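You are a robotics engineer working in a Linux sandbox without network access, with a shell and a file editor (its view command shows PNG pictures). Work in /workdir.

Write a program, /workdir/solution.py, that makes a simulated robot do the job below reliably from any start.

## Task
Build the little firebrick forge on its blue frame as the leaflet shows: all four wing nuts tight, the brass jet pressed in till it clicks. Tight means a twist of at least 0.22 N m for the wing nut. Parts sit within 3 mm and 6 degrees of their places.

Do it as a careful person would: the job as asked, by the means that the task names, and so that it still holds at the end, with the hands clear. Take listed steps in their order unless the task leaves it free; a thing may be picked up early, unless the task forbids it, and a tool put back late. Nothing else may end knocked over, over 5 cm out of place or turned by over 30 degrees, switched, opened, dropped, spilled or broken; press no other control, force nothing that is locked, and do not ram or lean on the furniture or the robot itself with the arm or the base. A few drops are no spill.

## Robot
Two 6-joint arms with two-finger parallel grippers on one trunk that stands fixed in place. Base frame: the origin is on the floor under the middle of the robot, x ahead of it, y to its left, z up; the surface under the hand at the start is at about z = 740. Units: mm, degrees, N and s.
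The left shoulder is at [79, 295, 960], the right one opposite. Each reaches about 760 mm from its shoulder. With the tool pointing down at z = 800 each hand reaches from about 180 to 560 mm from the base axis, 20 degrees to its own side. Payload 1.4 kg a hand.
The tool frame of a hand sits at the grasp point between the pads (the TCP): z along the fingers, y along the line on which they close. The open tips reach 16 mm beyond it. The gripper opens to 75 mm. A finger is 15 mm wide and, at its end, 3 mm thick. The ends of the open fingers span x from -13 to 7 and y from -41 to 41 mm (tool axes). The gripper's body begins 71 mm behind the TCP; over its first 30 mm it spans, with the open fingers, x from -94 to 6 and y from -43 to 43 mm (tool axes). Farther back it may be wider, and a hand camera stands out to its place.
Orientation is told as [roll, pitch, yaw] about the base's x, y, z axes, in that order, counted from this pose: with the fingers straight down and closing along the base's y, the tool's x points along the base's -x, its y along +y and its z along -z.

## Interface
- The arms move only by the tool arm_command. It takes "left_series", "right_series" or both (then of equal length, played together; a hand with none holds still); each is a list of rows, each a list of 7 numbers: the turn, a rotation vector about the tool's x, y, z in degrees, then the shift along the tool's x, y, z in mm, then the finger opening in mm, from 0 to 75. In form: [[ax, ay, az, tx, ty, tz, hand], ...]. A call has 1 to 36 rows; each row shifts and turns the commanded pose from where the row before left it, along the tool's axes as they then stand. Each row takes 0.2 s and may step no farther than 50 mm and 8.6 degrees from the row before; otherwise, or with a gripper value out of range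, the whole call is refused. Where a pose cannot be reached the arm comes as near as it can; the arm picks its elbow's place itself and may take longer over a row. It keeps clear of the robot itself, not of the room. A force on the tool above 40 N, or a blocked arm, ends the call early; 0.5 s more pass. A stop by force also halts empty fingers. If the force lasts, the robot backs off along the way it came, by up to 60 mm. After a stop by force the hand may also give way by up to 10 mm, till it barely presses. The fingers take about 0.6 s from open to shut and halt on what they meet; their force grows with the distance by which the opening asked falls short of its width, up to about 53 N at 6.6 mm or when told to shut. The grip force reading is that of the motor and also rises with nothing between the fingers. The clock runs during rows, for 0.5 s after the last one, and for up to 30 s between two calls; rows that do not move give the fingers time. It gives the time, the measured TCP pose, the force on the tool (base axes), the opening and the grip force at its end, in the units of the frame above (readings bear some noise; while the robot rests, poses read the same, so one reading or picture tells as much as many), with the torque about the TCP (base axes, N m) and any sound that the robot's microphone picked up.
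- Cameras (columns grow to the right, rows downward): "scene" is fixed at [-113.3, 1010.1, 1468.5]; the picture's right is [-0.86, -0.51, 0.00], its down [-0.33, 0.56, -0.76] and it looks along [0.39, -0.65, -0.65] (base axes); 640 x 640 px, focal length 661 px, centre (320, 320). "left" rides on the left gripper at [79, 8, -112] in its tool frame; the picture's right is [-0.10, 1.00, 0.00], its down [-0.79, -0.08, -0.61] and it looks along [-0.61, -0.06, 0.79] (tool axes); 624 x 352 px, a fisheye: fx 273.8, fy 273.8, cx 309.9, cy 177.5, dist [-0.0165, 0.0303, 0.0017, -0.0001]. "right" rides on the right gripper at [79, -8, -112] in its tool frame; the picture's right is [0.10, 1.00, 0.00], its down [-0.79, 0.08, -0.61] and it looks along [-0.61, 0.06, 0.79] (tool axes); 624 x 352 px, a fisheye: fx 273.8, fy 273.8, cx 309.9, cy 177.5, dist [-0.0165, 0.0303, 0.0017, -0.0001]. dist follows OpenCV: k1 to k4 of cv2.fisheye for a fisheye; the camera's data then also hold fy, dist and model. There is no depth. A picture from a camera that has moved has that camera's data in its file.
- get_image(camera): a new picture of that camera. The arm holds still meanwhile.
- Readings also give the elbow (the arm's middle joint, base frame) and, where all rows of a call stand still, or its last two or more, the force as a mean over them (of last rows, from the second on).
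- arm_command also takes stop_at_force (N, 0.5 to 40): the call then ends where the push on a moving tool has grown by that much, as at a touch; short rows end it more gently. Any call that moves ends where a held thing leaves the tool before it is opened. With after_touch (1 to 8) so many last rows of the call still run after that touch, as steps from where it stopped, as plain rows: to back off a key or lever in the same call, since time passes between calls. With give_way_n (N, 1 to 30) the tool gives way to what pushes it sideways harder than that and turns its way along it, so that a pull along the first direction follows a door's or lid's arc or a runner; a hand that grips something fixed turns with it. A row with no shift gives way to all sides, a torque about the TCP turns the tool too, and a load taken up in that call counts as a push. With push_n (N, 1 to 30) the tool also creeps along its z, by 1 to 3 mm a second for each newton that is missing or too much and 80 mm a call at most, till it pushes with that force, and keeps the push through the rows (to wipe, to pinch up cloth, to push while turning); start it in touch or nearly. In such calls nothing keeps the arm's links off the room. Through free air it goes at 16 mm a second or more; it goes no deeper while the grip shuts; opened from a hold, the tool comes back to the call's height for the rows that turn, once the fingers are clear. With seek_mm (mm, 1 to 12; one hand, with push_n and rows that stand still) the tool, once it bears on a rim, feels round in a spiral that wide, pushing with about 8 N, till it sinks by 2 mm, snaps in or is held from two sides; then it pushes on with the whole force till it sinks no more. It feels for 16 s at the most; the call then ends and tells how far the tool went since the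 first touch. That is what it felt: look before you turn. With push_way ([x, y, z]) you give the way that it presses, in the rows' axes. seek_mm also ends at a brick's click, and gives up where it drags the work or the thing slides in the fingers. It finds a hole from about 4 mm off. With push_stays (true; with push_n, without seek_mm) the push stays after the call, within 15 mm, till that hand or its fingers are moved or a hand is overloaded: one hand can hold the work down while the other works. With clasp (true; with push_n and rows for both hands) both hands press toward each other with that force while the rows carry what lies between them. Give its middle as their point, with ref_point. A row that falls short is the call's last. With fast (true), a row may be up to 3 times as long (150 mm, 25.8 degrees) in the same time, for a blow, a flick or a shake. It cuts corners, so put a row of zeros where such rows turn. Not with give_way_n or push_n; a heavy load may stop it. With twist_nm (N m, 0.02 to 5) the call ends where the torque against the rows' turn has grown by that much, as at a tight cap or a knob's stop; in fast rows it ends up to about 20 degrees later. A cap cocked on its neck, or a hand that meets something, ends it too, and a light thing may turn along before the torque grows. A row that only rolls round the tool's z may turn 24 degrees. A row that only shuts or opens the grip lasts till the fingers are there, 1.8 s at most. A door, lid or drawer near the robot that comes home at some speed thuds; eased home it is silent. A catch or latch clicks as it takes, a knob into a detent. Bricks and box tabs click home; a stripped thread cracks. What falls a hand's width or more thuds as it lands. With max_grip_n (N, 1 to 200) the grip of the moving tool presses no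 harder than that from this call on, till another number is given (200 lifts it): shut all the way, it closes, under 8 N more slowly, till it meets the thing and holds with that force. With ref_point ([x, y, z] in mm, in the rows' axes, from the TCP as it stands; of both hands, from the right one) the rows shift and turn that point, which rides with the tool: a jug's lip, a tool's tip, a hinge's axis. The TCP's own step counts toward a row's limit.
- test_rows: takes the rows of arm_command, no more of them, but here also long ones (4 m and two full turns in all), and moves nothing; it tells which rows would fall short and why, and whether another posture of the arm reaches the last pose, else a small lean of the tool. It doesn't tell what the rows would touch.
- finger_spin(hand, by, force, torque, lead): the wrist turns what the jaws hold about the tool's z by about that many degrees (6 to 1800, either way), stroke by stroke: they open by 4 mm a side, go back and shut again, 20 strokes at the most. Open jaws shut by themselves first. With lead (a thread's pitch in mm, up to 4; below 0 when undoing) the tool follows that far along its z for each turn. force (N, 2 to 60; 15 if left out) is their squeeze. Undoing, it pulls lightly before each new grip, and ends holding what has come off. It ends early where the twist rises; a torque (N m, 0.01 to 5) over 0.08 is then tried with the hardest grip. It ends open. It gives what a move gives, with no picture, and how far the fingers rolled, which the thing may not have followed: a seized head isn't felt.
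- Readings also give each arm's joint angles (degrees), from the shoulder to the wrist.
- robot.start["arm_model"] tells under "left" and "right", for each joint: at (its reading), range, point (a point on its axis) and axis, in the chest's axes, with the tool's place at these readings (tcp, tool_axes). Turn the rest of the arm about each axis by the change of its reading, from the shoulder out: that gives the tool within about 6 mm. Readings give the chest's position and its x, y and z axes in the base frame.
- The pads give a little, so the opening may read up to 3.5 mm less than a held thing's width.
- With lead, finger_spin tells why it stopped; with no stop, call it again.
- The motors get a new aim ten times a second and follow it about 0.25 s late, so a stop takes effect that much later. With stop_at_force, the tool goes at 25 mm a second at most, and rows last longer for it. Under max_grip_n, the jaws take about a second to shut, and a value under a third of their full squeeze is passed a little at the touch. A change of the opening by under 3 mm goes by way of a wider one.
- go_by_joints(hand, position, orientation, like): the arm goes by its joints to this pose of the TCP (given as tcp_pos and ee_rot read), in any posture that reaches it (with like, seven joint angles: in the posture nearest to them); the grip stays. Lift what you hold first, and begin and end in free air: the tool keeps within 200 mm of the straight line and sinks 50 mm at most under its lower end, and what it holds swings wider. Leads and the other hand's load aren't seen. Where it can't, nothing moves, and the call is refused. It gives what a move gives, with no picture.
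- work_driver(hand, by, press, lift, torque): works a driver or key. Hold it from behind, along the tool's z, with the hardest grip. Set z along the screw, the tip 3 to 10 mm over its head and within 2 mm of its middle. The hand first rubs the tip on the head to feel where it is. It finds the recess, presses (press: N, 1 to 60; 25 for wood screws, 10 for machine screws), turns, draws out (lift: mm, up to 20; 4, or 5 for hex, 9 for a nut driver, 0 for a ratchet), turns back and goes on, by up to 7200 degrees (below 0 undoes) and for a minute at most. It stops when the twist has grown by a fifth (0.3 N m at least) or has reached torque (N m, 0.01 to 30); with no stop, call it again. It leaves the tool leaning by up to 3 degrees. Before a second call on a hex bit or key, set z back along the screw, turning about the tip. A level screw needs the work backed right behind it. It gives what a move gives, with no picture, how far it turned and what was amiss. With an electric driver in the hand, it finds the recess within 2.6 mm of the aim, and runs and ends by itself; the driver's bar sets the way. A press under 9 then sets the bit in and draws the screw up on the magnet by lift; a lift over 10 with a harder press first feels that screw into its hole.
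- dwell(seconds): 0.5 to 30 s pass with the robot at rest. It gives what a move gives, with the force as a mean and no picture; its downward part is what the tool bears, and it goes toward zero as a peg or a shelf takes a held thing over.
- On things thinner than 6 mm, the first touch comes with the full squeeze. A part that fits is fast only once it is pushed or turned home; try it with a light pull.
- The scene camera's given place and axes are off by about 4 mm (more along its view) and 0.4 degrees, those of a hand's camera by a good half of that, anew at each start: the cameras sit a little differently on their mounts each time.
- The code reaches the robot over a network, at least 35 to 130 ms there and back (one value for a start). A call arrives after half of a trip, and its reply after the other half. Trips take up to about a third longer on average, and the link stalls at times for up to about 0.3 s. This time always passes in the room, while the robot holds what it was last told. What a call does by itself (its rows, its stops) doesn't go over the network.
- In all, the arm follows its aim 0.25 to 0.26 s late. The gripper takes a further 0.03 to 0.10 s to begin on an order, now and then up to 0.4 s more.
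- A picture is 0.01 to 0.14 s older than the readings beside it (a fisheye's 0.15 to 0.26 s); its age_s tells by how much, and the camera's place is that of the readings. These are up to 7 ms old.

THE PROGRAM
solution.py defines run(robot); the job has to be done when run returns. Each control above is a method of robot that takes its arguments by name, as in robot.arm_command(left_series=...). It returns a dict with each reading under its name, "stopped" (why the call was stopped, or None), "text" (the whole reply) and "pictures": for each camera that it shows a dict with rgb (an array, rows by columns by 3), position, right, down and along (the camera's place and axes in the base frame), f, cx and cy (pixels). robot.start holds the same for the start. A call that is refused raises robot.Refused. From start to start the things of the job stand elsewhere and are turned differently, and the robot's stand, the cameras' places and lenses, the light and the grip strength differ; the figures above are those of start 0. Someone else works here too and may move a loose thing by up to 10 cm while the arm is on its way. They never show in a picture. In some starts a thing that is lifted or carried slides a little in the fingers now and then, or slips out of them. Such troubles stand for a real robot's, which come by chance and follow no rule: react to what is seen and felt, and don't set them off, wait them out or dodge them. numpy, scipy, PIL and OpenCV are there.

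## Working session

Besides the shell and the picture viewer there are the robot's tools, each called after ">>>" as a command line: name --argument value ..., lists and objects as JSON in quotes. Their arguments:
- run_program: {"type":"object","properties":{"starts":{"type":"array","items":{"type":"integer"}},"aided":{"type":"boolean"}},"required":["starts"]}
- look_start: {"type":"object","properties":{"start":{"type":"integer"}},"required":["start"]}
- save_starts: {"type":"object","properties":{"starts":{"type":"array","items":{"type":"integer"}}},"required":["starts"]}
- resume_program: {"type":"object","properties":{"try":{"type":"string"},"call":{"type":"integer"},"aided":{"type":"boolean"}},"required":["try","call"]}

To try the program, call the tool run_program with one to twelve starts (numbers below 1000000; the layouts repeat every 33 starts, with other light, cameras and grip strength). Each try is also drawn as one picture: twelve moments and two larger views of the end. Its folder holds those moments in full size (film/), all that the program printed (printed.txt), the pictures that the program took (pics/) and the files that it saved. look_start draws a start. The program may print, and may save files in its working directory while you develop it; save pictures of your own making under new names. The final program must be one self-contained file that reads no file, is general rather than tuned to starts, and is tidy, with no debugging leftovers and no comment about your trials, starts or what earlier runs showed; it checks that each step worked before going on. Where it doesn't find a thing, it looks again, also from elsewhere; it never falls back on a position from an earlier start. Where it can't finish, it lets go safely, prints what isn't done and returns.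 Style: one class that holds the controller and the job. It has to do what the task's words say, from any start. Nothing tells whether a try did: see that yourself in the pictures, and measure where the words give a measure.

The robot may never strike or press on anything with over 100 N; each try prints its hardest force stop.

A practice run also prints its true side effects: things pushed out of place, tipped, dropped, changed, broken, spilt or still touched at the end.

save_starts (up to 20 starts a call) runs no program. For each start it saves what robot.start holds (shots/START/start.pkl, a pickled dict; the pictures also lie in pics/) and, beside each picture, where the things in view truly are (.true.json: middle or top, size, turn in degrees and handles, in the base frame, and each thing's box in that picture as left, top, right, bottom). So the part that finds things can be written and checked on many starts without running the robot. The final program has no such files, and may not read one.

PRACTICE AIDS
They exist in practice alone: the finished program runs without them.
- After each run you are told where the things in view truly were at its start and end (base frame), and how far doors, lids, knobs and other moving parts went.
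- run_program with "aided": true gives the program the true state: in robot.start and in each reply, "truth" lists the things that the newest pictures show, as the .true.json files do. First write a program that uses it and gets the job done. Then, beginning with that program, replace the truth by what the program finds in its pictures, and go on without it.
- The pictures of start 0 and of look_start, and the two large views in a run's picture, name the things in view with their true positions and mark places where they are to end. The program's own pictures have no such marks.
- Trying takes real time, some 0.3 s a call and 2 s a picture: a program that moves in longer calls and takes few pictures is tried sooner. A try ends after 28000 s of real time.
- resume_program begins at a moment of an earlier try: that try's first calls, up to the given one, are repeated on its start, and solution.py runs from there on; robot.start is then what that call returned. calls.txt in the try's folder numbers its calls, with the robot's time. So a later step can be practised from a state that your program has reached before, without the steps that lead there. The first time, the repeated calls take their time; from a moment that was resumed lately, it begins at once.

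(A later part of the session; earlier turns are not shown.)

```bash
cd /workdir && cat src/g_move.py src/h_plan.py
```

```text
    # ------------------------------------------------------------ planning ways

    def posture(self, arm, tools):
        """The joint readings at which the tool truly has these poses, and their spare range."""
        q, spare = backward(arm.base, inverse(self.foot(arm)) @ tools)
        q = q - arm.errors[OFFSET]
        return q, np.minimum(spare, np.minimum(q - JOINT_LOW, JOINT_HIGH - q).min(-1) + 2)

    def tool_at(self, arm, q):
        return self.foot(arm) @ forward(arm.base, q + arm.errors[OFFSET])

    def obstacles(self, arm, but=(), partner=True):
        table = self.table
        room = [(TRUNK, np.eye(4)), (SLAB, shift(z=TABLE_Z)),
                (SLAB, shift(y=table.right + 8) @ turn('x', -90)),
                (SLAB, shift(table.back) @ turn('y', -90))]
        return (room + partner * self.arm_bodies(self.other(arm))
                + [(SHAPES[t.kind], self.where(t)) for t in self.things
                   if t is not arm.held and t not in but])

    def clearance(self, arm, tools, opening, obstacles, load=None, far=15.):
        """For each tool pose, how far the arm and its load (shape, pose in hand) keep off."""
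        links = link_poses(arm.base, backward(arm.base, tools)[0])[1:4]
        palm, *fingers = self.hand_bodies(tools, opening)
        bodies = ([(*finger, 0) for finger in fingers] + [(*palm, 3), (CAMERA_ARM, tools, 2)]
                  + [(*link, 5) for link in zip(ARM_LINKS[1:], links[1:])])
        if load:
            bodies.append((load[0], tools @ load[1], 0))
        least = np.full(len(tools), far)
        for form, poses, extra in bodies:
            middles = apply(poses, form.centre[None])[:, 0]
            for other, pose in obstacles:
                near = (least > -8) & (norm(middles - apply(pose, other.centre))
                                       < form.radius + other.radius + far)
                if near.any():
                    least[near] = np.minimum(
                        least[near], gaps(form, poses[near], other, pose, far + extra) - extra)
        return least

    def route(self, arm, goal, partner=True):
        """Postures that lead to the goal pose with nothing in the way, or None."""
        obstacles = self.obstacles(arm, partner=partner)
        load = arm.held and (SHAPES[arm.held.kind], arm.held.pose)

        def room(q):
            return self.clearance(arm, self.tool_at(arm, q), arm.opening, obstacles, load, 20.)

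        ends = np.array([arm.tool, goal])
        nodes = self.posture(arm, ends)[0]
        tight = room(nodes)
        stops = [tool_pose(arm.base, q[0], reach, z, tilt, q[5]) for q in nodes for reach, z, tilt
                 in ((420, 930, 10), (270, 990, 0), (430, 1040, 25), (330, 1110, 30))]
        for (end, q), up in itertools.product(zip(ends, nodes), (30, 65, 105, 145, 190)):
            pivot = shift(*end[:3, 3]) @ turn('z', q[0])
            raised = shift(z=up) @ pivot @ turn('y', np.arange(0, -50, -7)) @ inverse(pivot) @ end
            stops.append(raised[(self.posture(arm, raised)[1] > 1).argmax()])
        q, spare = self.posture(arm, np.array(stops))
        nodes = np.vstack([nodes, q[(spare > 0) & (room(q) > min(tight.min() - 2, 4))]])
        lengths = np.abs((nodes[:, None] - nodes) * (1.3, 1.5, 1.2, .5, 1, 1)).max(2) + 12
        costs, checked = lengths.copy(), set()
        while True:
            way = cheapest_way(costs)
            if way is None:
                return None
            legs = set(zip(way, way[1:])) - checked
            if not legs:
                return nodes[way]
            i, j = max(legs, key=lambda leg: (leg[1] == 1, leg[0] == 0))
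            q = np.linspace(nodes[i], nodes[j], int(lengths[i, j] / 3))
            free, off = room(q), np.abs(q[:, None] - nodes[:2]).max(2)
            liked, needed = (np.minimum((tight - 2 + off * slope).min(1), most)
                             for slope, most in ((.5, 16), (.05, 4)))
            costs[i, j] += np.inf if any(free < needed) else max(0, *(liked - free)) ** 2
            checked.add((i, j))

    # ------------------------------------------------------------ moving

    def order(self, arm, q):
        """The joint angles to command for a posture, allowing for the weight that bends the arm."""
        load = self.load_torques(arm, q)
        return (q - load / STIFFNESS
                - arm.errors[GIVE] * (own_weight_torques(arm.base, q) + load))

    def play(self, orders, **options):
        """Sends rows of joint angles for one arm or both. Tells whether they ran to their end."""
        present = {arm: backward(arm.base, arm.aim)[0] for arm in orders}
        lead = max(len(line(arm.aim, forward(arm.base, orders[arm][0]), 25.)) for arm in orders)
        orders = {arm: [*np.linspace(present[arm], rows[0], lead + 1)[1:-1], *rows]
                  for arm, rows in orders.items()}
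        count = max(len(rows) for rows in orders.values())
        for part in np.array_split(np.arange(count), -(-count // 36)):
            series = {}
            for arm, rows in orders.items():
                poses = [arm.aim, *forward(arm.base, np.take(rows, part, 0, mode='clip'))]
                steps = [step_between(A, B) for A, B in zip(poses, poses[1:])]
                series[arm.hand + '_series'] = [
                    np.r_[step[3:] / DEG, step[:3], arm.grip].round(5).tolist() for step in steps]
                arm.aim = poses[-1]
            reply = self.robot.arm_command(**series, **options)
            self.take_readings(reply)
            self.listen(reply)
            if reply['stopped']:
                self.trace('stop', reply['stopped'])
                for arm in orders:
                    arm.aim = forward(arm.base, arm.q)
                    self.anchor(arm)
                    self.check_grip(arm)
                return False
        return True

    def listen(self, reply):
        """Notes the snap of the jet going home, and the pop of its coming out again."""
        sound = str(reply.get('heard'))
        if sound.rfind('snap') != sound.rfind('pop'):
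            self.clicked = sound.rfind('snap') > sound.rfind('pop')

    def rows(self, arm, path, pace, least=2, start=None):
        """Rows that lead from the present command, or from start, through these postures."""
        orders = np.array([self.order(arm, q) for q in path])
        if start is None:
            start = backward(arm.base, arm.aim)[0]
        return eased(orders + np.linspace(start - orders[0], 0, len(path)), pace, least)

    def rows_along(self, arm, way, pace):
        rows = [None]
        for a, b in zip(way, way[1:]):
            rows += list(self.rows(arm, np.linspace(a, b, 16), pace, start=rows[-1]))
        return rows[1:]

    def travel(self, goals):
        """Takes one arm or both through free air to their goal poses."""
        ways = {arm: self.route(arm, goal, len(goals) == 1) for arm, goal in goals.items()}
        if any(way is None for way in ways.values()):
            raise Setback('no free way')
        if not self.play({arm: self.rows_along(arm, way, 45) for arm, way in ways.items()}):
            raise Setback(self.reply['stopped'])
        for arm in goals:
            self.check_command(arm)

    def check_command(self, arm):
        """In free air, more strain than friction explains means that a row has fallen short."""
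        if (np.abs(self.strain(arm)) > FRICTION + .8).any():
            self.trace('  excess', self.strain(arm))
            self.anchor(arm)
            self.trace('  then', self.strain(arm))

    def anchor(self, arm):
        """Makes sure that the robot's commanded pose is the one that is kept here."""
        R = arm.aim @ DOWN
        angles = np.arctan2(R[2, 1], R[2, 2]), -np.arcsin(R[2, 0]), np.arctan2(R[1, 0], R[0, 0])
        try:
            reply = self.robot.go_by_joints(
                hand=arm.hand, position=R[:3, 3].tolist(), orientation=np.degrees(angles).tolist(),
                like=self.reply[arm.hand + '_joint angles'])
        except self.robot.Refused as refusal:
            self.trace('  anchor refused', refusal)
            reply = self.robot.dwell(seconds=.5)
        self.take_readings(reply)

    @staticmethod
    def home(arm):
        return tool_pose(arm.base, 12 + 24 * arm.side, 225, 990)

    def reach(self, arm, goal):
        """Takes a hand to the goal, with the other one out of the way."""
        idle = self.other(arm)
        if norm((idle.tool - self.home(idle))[:3, 3]) > 30:
            self.travel({idle: self.home(idle)})
        self.travel({arm: goal})

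    def straight_rows(self, arm, goal, pace=14., least=2, start=None):
        """Rows for a straight move, each joint led by as much as its friction holds it back."""
        start = arm.tool if start is None else start
        path, spare = self.posture(arm, np.array([start, *line(start, goal)]))
        if spare[-1] < min(spare[0] - .5, -2):
            raise Setback('the place is out of reach')
        orders = np.array([self.order(arm, q) for q in path])
        return eased(orders, pace, least) + .9 * np.clip(path[-1] - path[0], -FRICTION, FRICTION)

    def glide(self, arm, goal, pace=14.):
        return self.play({arm: self.straight_rows(arm, goal, pace)})

    def lift(self, arm, height, pace=14.):
        """Raises a hand by that much, or as far as it can."""
        poses = shift(z=np.linspace(height, 0, 12)) @ arm.tool
        spare = self.posture(arm, poses)[1]
        self.glide(arm, poses[(spare >= min(spare[-1], -1)).argmax()], pace)

    @staticmethod
    def thrust(arm, point, force):
        """What has to be added to the joints' command for a force at a point."""
        return joint_torques(arm.base, arm.q, point, force) / STIFFNESS

    def relax(self, arm):
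        self.play({arm: [arm.q + arm.lag / 2, arm.q]})

    def settle(self, arm, goal, within, point=FINGERTIP, height=1.3, twist=1.5):
        """Corrects the command till a point of the tool is where it is at the goal pose.

        The last bit is left to the wrist, whose joints move in the smallest jerks.
        """
        for count in range(7):
            miss = apply(goal, point) - apply(arm.tool, point)
            spin = (arm.tool[:3, :3] @ step_between(arm.tool, goal)[3:])[2] / DEG
            loose = 1 + count / 6
            if max(norm(miss[:2]) / within, abs(miss[2]) / height, abs(spin) / twist) < loose:
                break
            if abs(miss[2]) > height * loose or norm(miss[:2]) > 3:
                change = .8 * np.diff(self.posture(arm, np.array([arm.tool, goal]))[0], axis=0)[0]
            else:
                level = shift(*apply(arm.tool, point))
                J = adjoint(inverse(level) @ arm.tool) @ jacobian(arm.base, arm.q)
                J = J[[0, 1, 5], 3:] * [[1 / within], [1 / within], [1 / DEG / twist]]
                change = np.r_[0, 0, 0, 1.1 * np.linalg.solve(
                    J.T @ J + .2 * np.eye(3), J.T @ np.r_[miss[:2] / within, spin / twist])]
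            strain = self.strain(arm)
            lead = .7 * np.clip(2 * change, -FRICTION, FRICTION)
            wanted = change + np.where((lead - strain) * change > .05, lead, strain)
            change = np.clip(wanted, -.6 - 1.5 * FRICTION, .6 + 1.5 * FRICTION) - strain
            if np.abs(change).max() < .02:
                break
            self.play({arm: [arm.q + arm.lag + change]})
        self.trace('  settle', count, miss, spin)
        return norm(apply(goal, point) - apply(arm.tool, point))

    def grip(self, arm, opening, **options):
        arm.grip = float(np.clip(opening, 0, 75))
        self.play({arm: [arm.q + arm.lag]}, **options)

    def look(self, arm):
        """Takes a picture with a hand's camera."""
        picture = self.robot.get_image(camera=arm.hand)['pictures'][arm.hand]
        self.views = self.views[-23:] + [self.make_view(arm, picture)]
        return self.views[-1]

    def observe(self, arm, moved=None, doubt=SHOVE):
        """Looks, and tells whether a thing that may have moved by about the doubt was seen."""
        if moved:
            moved.doubt += doubt
        self.sight_all(self.look(arm))
        return bool(moved and moved.fit and moved.fit.good)

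    def survey(self):
        """Looks over the table with both hands and finds everything on it."""
        self.things, self.views = [], []
        for pair in SURVEY:
            self.travel({arm: tool_pose(arm.base, bearing, reach, 990, tilt,
                                        roll + self.dice.uniform(-20, 20) * min(self.whim, 1))
                         for arm, (bearing, reach, tilt, roll) in zip(self.arms, pair)})
            for arm in self.arms:
                self.sight_fingers(self.look(arm))
        if not self.find_frame():
            raise Setback('the frame is not to be seen')
        self.find_table()
        self.find_leaflet()
        for kind in SHAPES:
            self.find(kind, self.views, self.whole_table())
            if kind == 'bar':
                for view in self.revisit(self.views):
                    self.sight_all(view)
        self.surveyed = True

    def look_at(self, spot, size):
        """Looks with a free hand, from somewhere near, at an area of that size around a spot."""
        points, plans = spot + circle(size, 0)[:-1:8], []
        bodies = [(SHAPES[t.kind], self.where(t), -1.) for t in self.things]
        for arm in self.arms:
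            bearing = np.degrees(np.arctan2(*(spot - arm.base)[1::-1]))
            choices = self.dice.uniform((bearing - 25, 260, 830, 0, -70),
                                        (bearing + 25, 600, 1020, 45, 70), (150, 5))
            tools = np.array([tool_pose(arm.base, *choice) for choice in choices])
            tools = tools[(self.posture(arm, tools)[1] > 4) & (arm.held is None)]
            tools = tools[self.clearance(arm, tools, 75, self.obstacles(arm, partner=False),
                                         far=30.) > 29]
            for tool in tools:
                back = inverse(tool @ CAMERA[arm.hand])
                local = apply(back, points)
                hand = [(*body, 2.) for body in self.hand_bodies(tool, 75)]
                shown = (in_picture(self.views[0].lens, project(self.views[0].lens, local))
                         & ~hidden(local, [(form, back @ T, grow) for form, T, grow in bodies + hand]))
                plans.append((shown.mean() / max(norm(local).mean(), 230), arm, tool))
        for _, arm, tool in sorted(plans, key=lambda plan: -plan[0])[:1]:
            arm.grip = arm.opening = 75
            self.reach(arm, tool)
            self.observe(arm)

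    def search(self, kind, last):
        """Looks for a missing thing around where it was last, and then all over the table."""
        spots = self.whole_table()[35:-50:55, 45:-20:55].reshape(-1, 3)
        near = np.r_[last[:2], TABLE_Z] + np.vstack([np.zeros((2, 3)), circle(90, 0)[:-1:14]])
        for count, spot in enumerate([*near, *spots[np.argsort(norm(spots - last))]]):
            if not self.missing(kind):
                return
            self.trace('SEARCH', kind, spot)
            self.look_at(spot + 10 * EZ, 60)
            if count:
                self.find(kind, self.views[-min(count + 1, 4):],
                          grid(*(spot[:2, None] + (-220, 220))))
        if self.missing(kind):
            raise Setback(f'a {kind} is not to be found')

    # ------------------------------------------------------------ choosing holds

    def merits(self, arm, tools, way, opening, obstacles, least=1.5, leeway=1.):
        """How good each tool pose is to come down to by this way; -inf if it won't do."""
        stack = way[:, None] @ tools
        q, spare = self.posture(arm, stack)
        spare, room = spare.min(0), np.full(len(tools), 9.)
        for poses in stack:
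            live = (spare > leeway) & (room > least)
            if live.any():
                room[live] = np.minimum(room[live], self.clearance(arm, poses[live], opening,
                                                                   obstacles, far=9.))
        merit = (room + .3 * np.minimum(spare, 12)
                 - (q[0, :, 4] / 35) ** 2 - (q[0, :, 5] / 110) ** 2)
        return np.where((spare > leeway) & (room > least), merit, -np.inf)

    def options(self, arm, kind, poses, way, slack, but=(), wanted=True, more=()):
        """For each hold of a part, the merit and the tool pose at the best of these poses."""
        hold = HOLDS[kind]
        tools = poses[:, None] @ hold.poses
        wanted = np.broadcast_to(wanted, tools.shape[:2])
        merit = np.full(tools.shape[:2], -np.inf)
        merit[wanted] = self.merits(arm, tools[wanted], way, hold.width + slack,
                                    [*self.obstacles(arm, but, partner=False), *more])
        return merit.max(0), tools[merit.argmax(0), np.arange(len(hold.poses))]

    def pickups(self, arm, thing, wanted=True, but=(), more=()):
        hold = HOLDS[thing.kind]
        return self.options(arm, thing.kind, self.where(thing) @ hold.headings, hold.way, 14,
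                            [thing, *but], wanted, more)

    def graspable(self, thing, **surroundings):
        return any(self.pickups(arm, thing, **surroundings)[0].max() > -np.inf for arm in self.arms)

    def askew(self, arm, thing, but=()):
        """Like pickups, for a far brick that the closing fingers have to turn their way."""
        hold, form, pose = HOLDS[thing.kind], SHAPES[thing.kind], self.where(thing)
        tips = apply(hold.poses, FINGERTIP[None])[:, 0]
        obstacles = self.obstacles(arm, [thing, *but], partner=False)
        angles = np.tile([10, 20, 28, 35, 42, -10, -20, -28, -35, -42], 2)[:, None]
        turned = (pose @ turn('z', np.repeat([0, 180], 10)[:, None]) @ shift(*tips.T)
                  @ turn('z', angles) @ shift(*-tips.T))
        tools = turned @ hold.poses
        merit = self.merits(arm, tools.reshape(-1, 4, 4), hold.way, 75, obstacles + [(form, pose)])
        live = np.flatnonzero(merit > -np.inf)
        for other in obstacles[2:]:
            merit[live[gaps(form, turned.reshape(-1, 4, 4)[live], *other, 3.) < 2]] -= 50
        merit = merit.reshape(len(angles), -1) - np.abs(angles) / 5
        return merit.max(0), tools[merit.argmax(0), np.arange(len(tips))]

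    def free_spots(self, thing, arms, reserved):
        """Free poses on the table for a thing, those that suit these arms best first."""
        form = SHAPES[thing.kind]
        x, y, yaw = np.mgrid[self.table.front + 30:640:25, -520:600:25,
                             0:form.period or 1:30].reshape(3, -1)
        poses = shift(x, y, TABLE_Z) @ turn('z', yaw)
        cost = norm(poses[:, :2, 3] - self.where(thing)[:2, 3]) / 250
        for arm in arms:
            out = poses[:, :2, 3] - arm.base[:2]
            radial = np.abs((unit(out) * poses[:, :2, 0]).sum(1))
            cost += ((norm(out) - 350) / 90) ** 2 - radial * bool(form.period)
        cost[self.table_margin(apply(poses, form.hull[:8])).min(1) < 15] = np.inf
        cost[y < self.table.right + 100] = np.inf
        others = [(SHAPES[t.kind], self.where(t)) for t in self.things if t is not thing]
        for other, pose in others + reserved:
            live = np.flatnonzero(cost < 12)
            room = gaps(form, poses[live], other, pose, 70.)
            cost[live] += np.where(room < 20, np.inf, (70 - room) / 70 * other.high[2] / 80)
        while cost.min() < 12:
            best = cost.argmin()
            yield poses[best]
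            cost[np.hypot(x - x[best], y - y[best]) + np.abs(yaw - yaw[best]) < 45] = np.inf

    def choose_site(self):
        """Where to build so that both hands reach: the pose, and the things that are in the way."""
        start = self.where(self.frame)
        yaw = heading(start) - np.clip(wrap(heading(start), 90), -26, 26)
        farthest = 400 + 25 * np.sin(yaw * DEG) ** 2
        x, y = np.mgrid[max(self.table.front + 100, 350):farthest + 21:10, -40:81:10].reshape(2, -1)
        sites = shift(x, y, TABLE_Z) @ turn('z', yaw)
        cost = (norm(sites[:, :2, 3] - start[:2, 3]) / 300 + (y / 60) ** 4
                + (np.maximum(x - farthest + 20, 0) / 35) ** 2)
        sweeps = np.array([[start @ motion(step_between(start, site) * part)
                            for part in np.linspace(.15, 1, 7)] for site in sites])
        blocked = {}
        for thing in self.things:
            if thing is not self.frame:
                room = gaps(FORGE, sweeps.reshape(-1, 4, 4), SHAPES[thing.kind],
                            self.where(thing), 40.).reshape(len(sites), -1)
                blocked[thing] = room.min(1) < 9
                fixed = thing.kind in ('rest', 'pipe', 'leaflet')
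                cost += blocked[thing] * (100 if fixed else 1) + fixed * (40 - room[:, -1]) / 20
        best = cost.argmin()
        return sweeps[best], [thing for thing in blocked if blocked[thing][best]]

    def stud_holds(self, site):
        """For each hand a tool pose, in the frame's axes, on one of two opposite studs."""
        hold, start, found = HOLDS['stud'], self.where(self.frame), {}
        for arm, stud in itertools.product(self.arms, STUDS):
            tools = ((shift(*stud) @ hold.headings)[:, None] @ hold.poses).reshape(-1, 4, 4)
            merit = np.tile(hold.merits, len(hold.headings))
            for pose in (start, site):
                obstacles = self.obstacles(arm, [self.frame], False) + [(SHAPES['frame'], pose)]
                merit = merit + self.merits(arm, pose @ tools, hold.way, 36, obstacles)
            found[arm, stud] = merit.max(), tools[merit.argmax()]
        pairs = [{arm: found[arm, (arm.side * x, arm.side * y)] for arm in self.arms}
                 for x, y in STUDS if apply(site, np.array([x, y, 0]))[1] > site[1, 3]]
        best = max(pairs, key=lambda pair: sum(merit for merit, _ in pair.values()))
        if min(merit for merit, _ in best.values()) == -np.inf:
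            raise Setback('the frame is out of reach')
        return {arm: tool for arm, (_, tool) in best.items()}
```

```bash
cd /workdir && cat dev/sim.py dev/harness.py dev/x_full.py dev/mk.py dev/lib.py dev/sims.sh dev/lg.sh dev/ed.py dev/fake.py
```

```text
# kinematic dry run of the planning: sim.py 'range(33)' [seed]
import sys; sys.path.insert(0,'/workdir/dev')
from lib import *
import json,traceback,collections
def layout(s):
    L=[]
    for f in glob.glob(f'/workdir/shots/{s}/**/*.true.json',recursive=True):
        d=json.load(open(f)); d=d if isinstance(d,list) else d['things']
        for t in d:
            k=KIND.get(t['name'],'jet' if 'jet' in t['name'] else None)
            if k is None: continue
            T=truepose(t) if k!='jet' else shift(*t['centre'][:2],740)
            if not any(k==a and norm(T[:2,3]-B[:2,3])<5 for a,B in L): L.append((k,T))
    return L
class Sim(ForgeBuilder):
    def __init__(s,n,seed=0):
        st=pickle.load(open(f'/workdir/shots/{n}/start.pkl','rb')); ForgeBuilder.__init__(s,Record(start=st,Refused=KeyboardInterrupt))
        rng=np.random.default_rng(n+100*seed); s.log=[]; s.nrows=0
        for a in s.arms: a.errors=a.errors+ERROR_CAUSES@rng.normal(size=30); s.refresh(a)
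        for k,T in layout(n): s.add_thing(k,T,spread(.4,.05,.03,.4))
        s.frame=s.of_kind('frame')[0]
        pts=np.vstack([apply(t.pose,SHAPES[t.kind].hull) for t in s.things])
        front=max(175,min(285,pts[:,0].min()-22)); right=min(-495,pts[:,1].min()-100)
        s.table=Record(front=front,back=front+710,right=right,left=right+1310)
        s.add_thing('leaflet',shift(pts[pts[:,1]>100,0].max()+35,330,740),spread(1,1,1,1))
        if not s.of_kind('rest'): p=s.of_kind('pipe')[0].pose; s.add_thing('rest',p@shift(30,0,-14),spread(1,1,1,1))
        for k in COUNTS:
            while len(s.of_kind(k))<COUNTS[k]:
                T=shift(rng.uniform(front+40,pts[:,0].max()),rng.uniform(right+110,s.frame.pose[1,3]-110),740)@turn('z',rng.uniform(0,180))
                if min(gaps(SHAPES[k],T[None],SHAPES[t.kind],t.pose,50.)[0] for t in s.things)>30 and norm(T[:2,3]-(60,-300))<610: s.add_thing(k,T,spread(.4,.05,.03,.4))
    def trace(s,*w):
        s.log.append(' '.join('%.1f'%x if isinstance(x,float) else str(x) for x in w))
    def play(s,orders,**k):
        for a,rows in orders.items():
            if rows[-1] is a.q: rows=[a.q+a.lag]
            a.aim=forward(a.base,rows[-1]); q=np.array(rows[-1]); a.q=q+s.load_torques(a,q)/STIFFNESS; a.lag=q-a.q
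            a.opening=max(a.grip,HOLDS[a.held.kind].width if a.held else 0); s.refresh(a)
        s.nrows+=max(len(r) for r in orders.values())+3
        return True
    def goto(s,a,T):
        q=s.order(a,s.posture(a,T)[0]); s.play({a:[q]})
    def settle(s,a,goal,*x,**k): s.goto(a,goal); return 0
    def anchor(s,a): pass
    def sight_nut(s,a,nut): nut.pose=shift(*nut.pose[:2,3],151)
    def turn_nut(s,*a): pass
    def click_in(s,a,p): pass
    def shove(s,a,row,half,axis,sign,goal): [setattr(r,'pose',s.built[r].pose.copy()) for r in row]; s.goto(a,goal)
    def observe(s,*a,**k): return True
    def check_grip(s,a): a.opening=HOLDS[a.held.kind].width
    def sink(s,a,target,h,f): s.straight_rows(a,s.tool_for(a,target,h[-1])); s.goto(a,s.tool_for(a,target,0))
    def relax(s,a): pass
    def level(s,*a): pass
    def seat(s,a,p): s.goto(a,s.tool_for(a,s.target(p))); a.held.pose=inverse(a.tool)@s.aligned(a.held,s.target(p))
    def carry(s,*a):
        ForgeBuilder.carry(s,*a)
    def move_frame(s,site):
        p=s.play
        def play(o,**k):
            r=p(o,**k)
            for a in o: a.opening=max(a.opening,7)
            return r
        s.play=play
        try: ForgeBuilder.move_frame(s,site)
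        finally: del s.play
if __name__=='__main__':
  for n in eval(sys.argv[1]):
    t0=time.time(); b=Sim(n,int(sys.argv[2]) if len(sys.argv)>2 else 0); msg='ok'
    try:
        b.prepare_site(); b.views=[Record(lens=make_lens(b.robot.start['pictures']['left']))]
        for p in b.places:
            b.build(p)
            if p.kind=='long':
                w=list(b.built)[-1]
                for d in (3,-3):
                    w.pose=shift(0,d)@w.pose
                    if not b.push(w,1): msg+=' nowallpush%d'%d; w.pose=p.pose.copy()
        b.review()
        bored=b.support('nozzle')
        for d in (3,-3):
            bored.pose=shift(d)@bored.pose
            if not b.push(bored,0): msg+=' nopush'
        for a in b.arms: b.travel({a:b.home(a)})
    except Setback as e: msg=f'{e} @{[f.name for f in traceback.extract_tb(e.__traceback__)][1:]} '+[l for l in b.log if l[0]!=' '][-1][:70]
    print(n,b.frame.pose[:2,3].round(),round(heading(b.frame.pose)),len(b.built),msg,'parks',[l.split()[1] for l in b.log if l.startswith(('PARK','RAKE'))],'turn',[l.split()[3]+'/'+l.split()[5] for l in b.log if l.startswith('TURN')],'push',[l.split()[7] if 'inf' not in l else 'X' for l in b.log if l.startswith('PUSH')],'%.0fs'%(time.time()-t0),flush=True)
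    if os.environ.get('V'): print('\n'.join(l for l in b.log if l[0]!=' '))


# ================= development harness
import pickle, time, traceback, sys
np.set_printoptions(precision=1, suppress=True, linewidth=200)
class Wrap:
    def __init__(s, robot, n=0):
        s.r, s.n, s.start, s.Refused, s.t = robot, n, robot.start, robot.Refused, 0
        s.log = open('log.txt', 'w'); s.truth = {}; s.limit = time.time() + 3600
    def __getattr__(s, name):
        def call(**kw):
            s.n += 1
            r = getattr(s.r, name)(**kw)
            s.t = r.get('time', s.t)
            if r.get('truth'):
                s.truth = r['truth']
                with open('truth.pkl', 'ab') as f: pickle.dump((s.n, s.t, s.truth), f)
            if time.time() > s.limit: raise SystemError('wall clock')
            extra = {k: v for k, v in r.items() if not k.startswith(('left_', 'right_', 'left joints', 'right joints', 'chest', 'time', 'text', 'truth', 'pictures', 'taken', 'stopped', 'age'))}
            if extra: print(f'[{s.n} {s.t:.0f}]', name, extra, file=s.log, flush=True)
            return r
        return call
class Pk(pickle.Pickler):
    def persistent_id(s, o):
        if o is Record: return 'R'
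        for k, f in enumerate(FORMS):
            if o is f: return k
class Un(pickle.Unpickler):
    def persistent_load(s, k): return Record if k == 'R' else FORMS[k]
FORMS = [PALM, CAMERA_ARM, *FINGERS.values(), *ARM_LINKS]
KIND = {'forge frame':'frame','flat firebrick':'flat','bored firebrick':'bored','long firebrick':'long','short firebrick':'short','clamp bar':'bar','burner nozzle':'nozzle','burner pipe':'pipe','air bell':'bell','wing nut':'nut','burner rest':'rest'}
class Dev(ForgeBuilder):
    def trace(s, *w):
        print(f'[{s.robot.n} {s.robot.t:.0f}]', *['%.2f' % x if isinstance(x, float) else x for x in w], file=s.robot.log, flush=True)
    def checkpoint(s, name):
        s.trace('CHECKPOINT', name, time.strftime('%H:%M:%S'), '%.0f' % time.process_time())
        d = {k: v for k, v in s.__dict__.items() if k != 'robot'}
        if name != 'survey': d['views'] = []
        Pk(open(f'ck_{s.robot.n}.pkl', 'wb')).dump(d)
    def play(s, orders, **k):
        r = ForgeBuilder.play(s, orders, **k)
        with open('moves.pkl', 'ab') as f:
            for a in orders: pickle.dump((s.robot.n, a.hand, a.q, a.lag, s.load_torques(a, a.q), s.reply[a.hand + '_ft_force'], s.reply[a.hand + '_torque'], a.opening, a.held and a.held.kind, a.base, a.tool), f)
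        return r
    def look(s, arm):
        v = ForgeBuilder.look(s, arm); v.n = s.robot.n
        return v
    def sight_all(s, view, *a, **k):
        r = ForgeBuilder.sight_all(s, view, *a, **k)
        s.place_view(view)
        with open('seen.pkl', 'ab') as f:
            pickle.dump((view.n, view.arm.hand, view.camera, view.arm.tool, view.arm.opening, [(t.kind, s.where(t)) for t in s.things], view.arm.q, view.arm.lag, view.arm.errors), f)
        return r
def begin(robot, resume=None):
    if resume:
        import glob
        n = resume[1]; b = Dev.__new__(Dev); b.__dict__ = Un(open(f'/workdir/runs/{resume[0]}/ck_{n}.pkl', 'rb')).load(); b.robot = Wrap(robot, n)
        return b
    return Dev(Wrap(robot))
LIMIT, SETBACKS, WATCH = 3600, 10, True
def run(robot):
    b=begin(robot); b.robot.limit=time.time()+LIMIT
    back=b.back_off; n=[0]
    def back_off():
        n[0]+=1
        if n[0]>SETBACKS: raise SystemError('setbacks')
        back()
    Dev.back_off=lambda s: back_off()
    if WATCH:
        def screw_down(s,nut,final):
            ForgeBuilder.screw_down(s,nut,final)
            s.robot.get_image(camera='scene')
            for _ in range(4): s.robot.dwell(seconds=4)
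        Dev.screw_down=screw_down
    try:
        b.work(); b.checkpoint('end'); b.finish()
    except Exception as e:
        traceback.print_exc(file=b.robot.log); b.robot.log.flush(); print('CRASH',repr(e))
    b.robot.limit+=999; b.robot.get_image(camera='scene')
# usage: mk.py script.py  -> solution.py = src + harness + script
import sys,glob
s=''.join(open(f).read() for f in sorted(glob.glob('/workdir/src/*.py')))+open('/workdir/dev/harness.py').read()+open(sys.argv[1]).read()
compile(s,'solution.py','exec'); open('/workdir/solution.py','w').write(s)
import pickle,sys,glob,os,time
os.environ['OPENBLAS_NUM_THREADS']='1'
sys.path.insert(0,'/workdir/tmp')
from mont import mont
_src=''.join(open(f).read() for f in sorted(glob.glob('/workdir/src/*.py')))
if not os.path.exists('/workdir/tmp/forge.py') or open('/workdir/tmp/forge.py').read()!=_src: open('/workdir/tmp/forge.py','w').write(_src)
from forge import *
np.set_printoptions(precision=2,suppress=True,linewidth=220)
KIND={'forge frame':'frame','flat firebrick':'flat','bored firebrick':'bored','long firebrick':'long','short firebrick':'short','clamp bar':'bar','burner nozzle':'nozzle','burner pipe':'pipe','air bell':'bell','wing nut':'nut','burner rest':'rest'}
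def truepose(t):
    k=KIND[t['name']]; return shift(*t['centre'][:2],t['foot_top_z'][0])@turn('z',t['yaw']+90*(k=='long'))
def overlay(b,view,scale=2,things=None,crop=None):
    im=cv2.resize(view.rgb[:,:,::-1],None,fx=scale,fy=scale,interpolation=cv2.INTER_CUBIC)
    back=inverse(view.camera)
    L=[(SHAPES[t.kind],back@b.where(t),b.blockers(view,t)) for t in (things or b.things)]+[(f,back@T,[]) for f,T,g in view.robot[1:3]]
    for form,M,o in L:
        try: e=visible_edges(view.lens,form,M,o)
        except Exception as ex: continue
        for p,c in zip(((e.pixels+.5)*scale-.5).round().astype(int),e.crowded): im[p[1]:p[1]+1+scale//5,p[0]:p[0]+1+scale//5]=(255,255,0) if c else (0,255,0)
    if crop is not None:
        u=project(view.lens,apply(back,np.array(crop[0],float))); r=int(crop[1]*scale)
        im=cv2.getRectSubPix(im,(2*r,2*r),tuple(float(x) for x in np.round(u*scale)+.5))
    return im[::-1,::-1].copy()
cd /workdir; (timeout 560 python dev/sim.py "list($1)[::2]" $2 > tmp/o1.txt 2>&1 & timeout 560 python dev/sim.py "list($1)[1::2]" $2 > tmp/o2.txt 2>&1; wait); cat tmp/o1.txt tmp/o2.txt | sort -n | tr -d "'" | cut -c1-230
# lg.sh RUN [from-pattern] : condensed log
grep -v -e candidate -e confirm -e ' see' -e 'stops so far.: [0-9]*}' /workdir/runs/$1/log.txt | sed -n "/${2:-.}/,\$p" | sed -e 's/  */ /g; s/\[ /[/g; s/ \]/]/g; s/-0\. /0 /g; s/\. / /g; s/\.\]/]/g' | cut -c1-200
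# tiny editing helper
def rep(f, a, b, n=1):
    f = '/workdir/src/' + f if '/' not in f else f
    s = open(f).read()
    assert s.count(a) == n, (f, s.count(a), a[:70])
    open(f, 'w').write(s.replace(a, b))
def between(f, a, z, b):
    f = '/workdir/src/' + f if '/' not in f else f
    s = open(f).read()
    assert s.count(a) == 1, (f, s.count(a), a[:70])
    i = s.index(a); j = s.index(z, i + 1) if z else len(s)
    open(f, 'w').write(s[:i] + b + s[j:])
# offline smoke test with an ideal arm and recorded pictures
import sys,pickle,numpy as np
g={}; exec(compile(open('/workdir/solution.py').read(),'/workdir/solution.py','exec'),g)
class Fake:
    Refused=KeyError
    def __init__(s):
        s.start=pickle.load(open('/workdir/shots/0/start.pkl','rb')); s.t=0
        s.T={h:g['ForgeBuilder'].read_pose(s.start,g['Record'](hand=h)) for h in('left','right')}
    def arm_command(s,**kw):
        r=dict(s.start,stopped=None)
        for h,sd in(('left',1),('right',-1)):
            for row in kw.get(h+'_series',[]):
                assert np.linalg.norm(row[:3])<8.6 and np.linalg.norm(row[3:6])<50,row
                s.T[h]=s.T[h]@g['motion'](np.r_[row[3:6],np.radians(row[:3])])
            T=s.T[h]; q=g['backward'](np.array([60,300*sd,960]),T)[0]; q[4]+=90*sd; r[h+'_joint angles']=np.insert(q*(-sd,1,1,1,sd,sd),2,0)
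            R=(T@g['DOWN'])[:3,:3]; r[h+'_tcp_pos']=T[:3,3]; r[h+'_ee_rot']=np.degrees([np.arctan2(R[2,1],R[2,2]),-np.arcsin(R[2,0]),np.arctan2(R[1,0],R[0,0])])
        n=max(len(v) for k,v in kw.items() if 'series' in k); print('rows',n,[s.T[h][:3,3].round() for h in s.T]); return r
    def get_image(s,camera): return dict(pictures=s.start['pictures'])
b=g['begin'](Fake()); b.find_frame=lambda:sys.exit(); b.survey()
```

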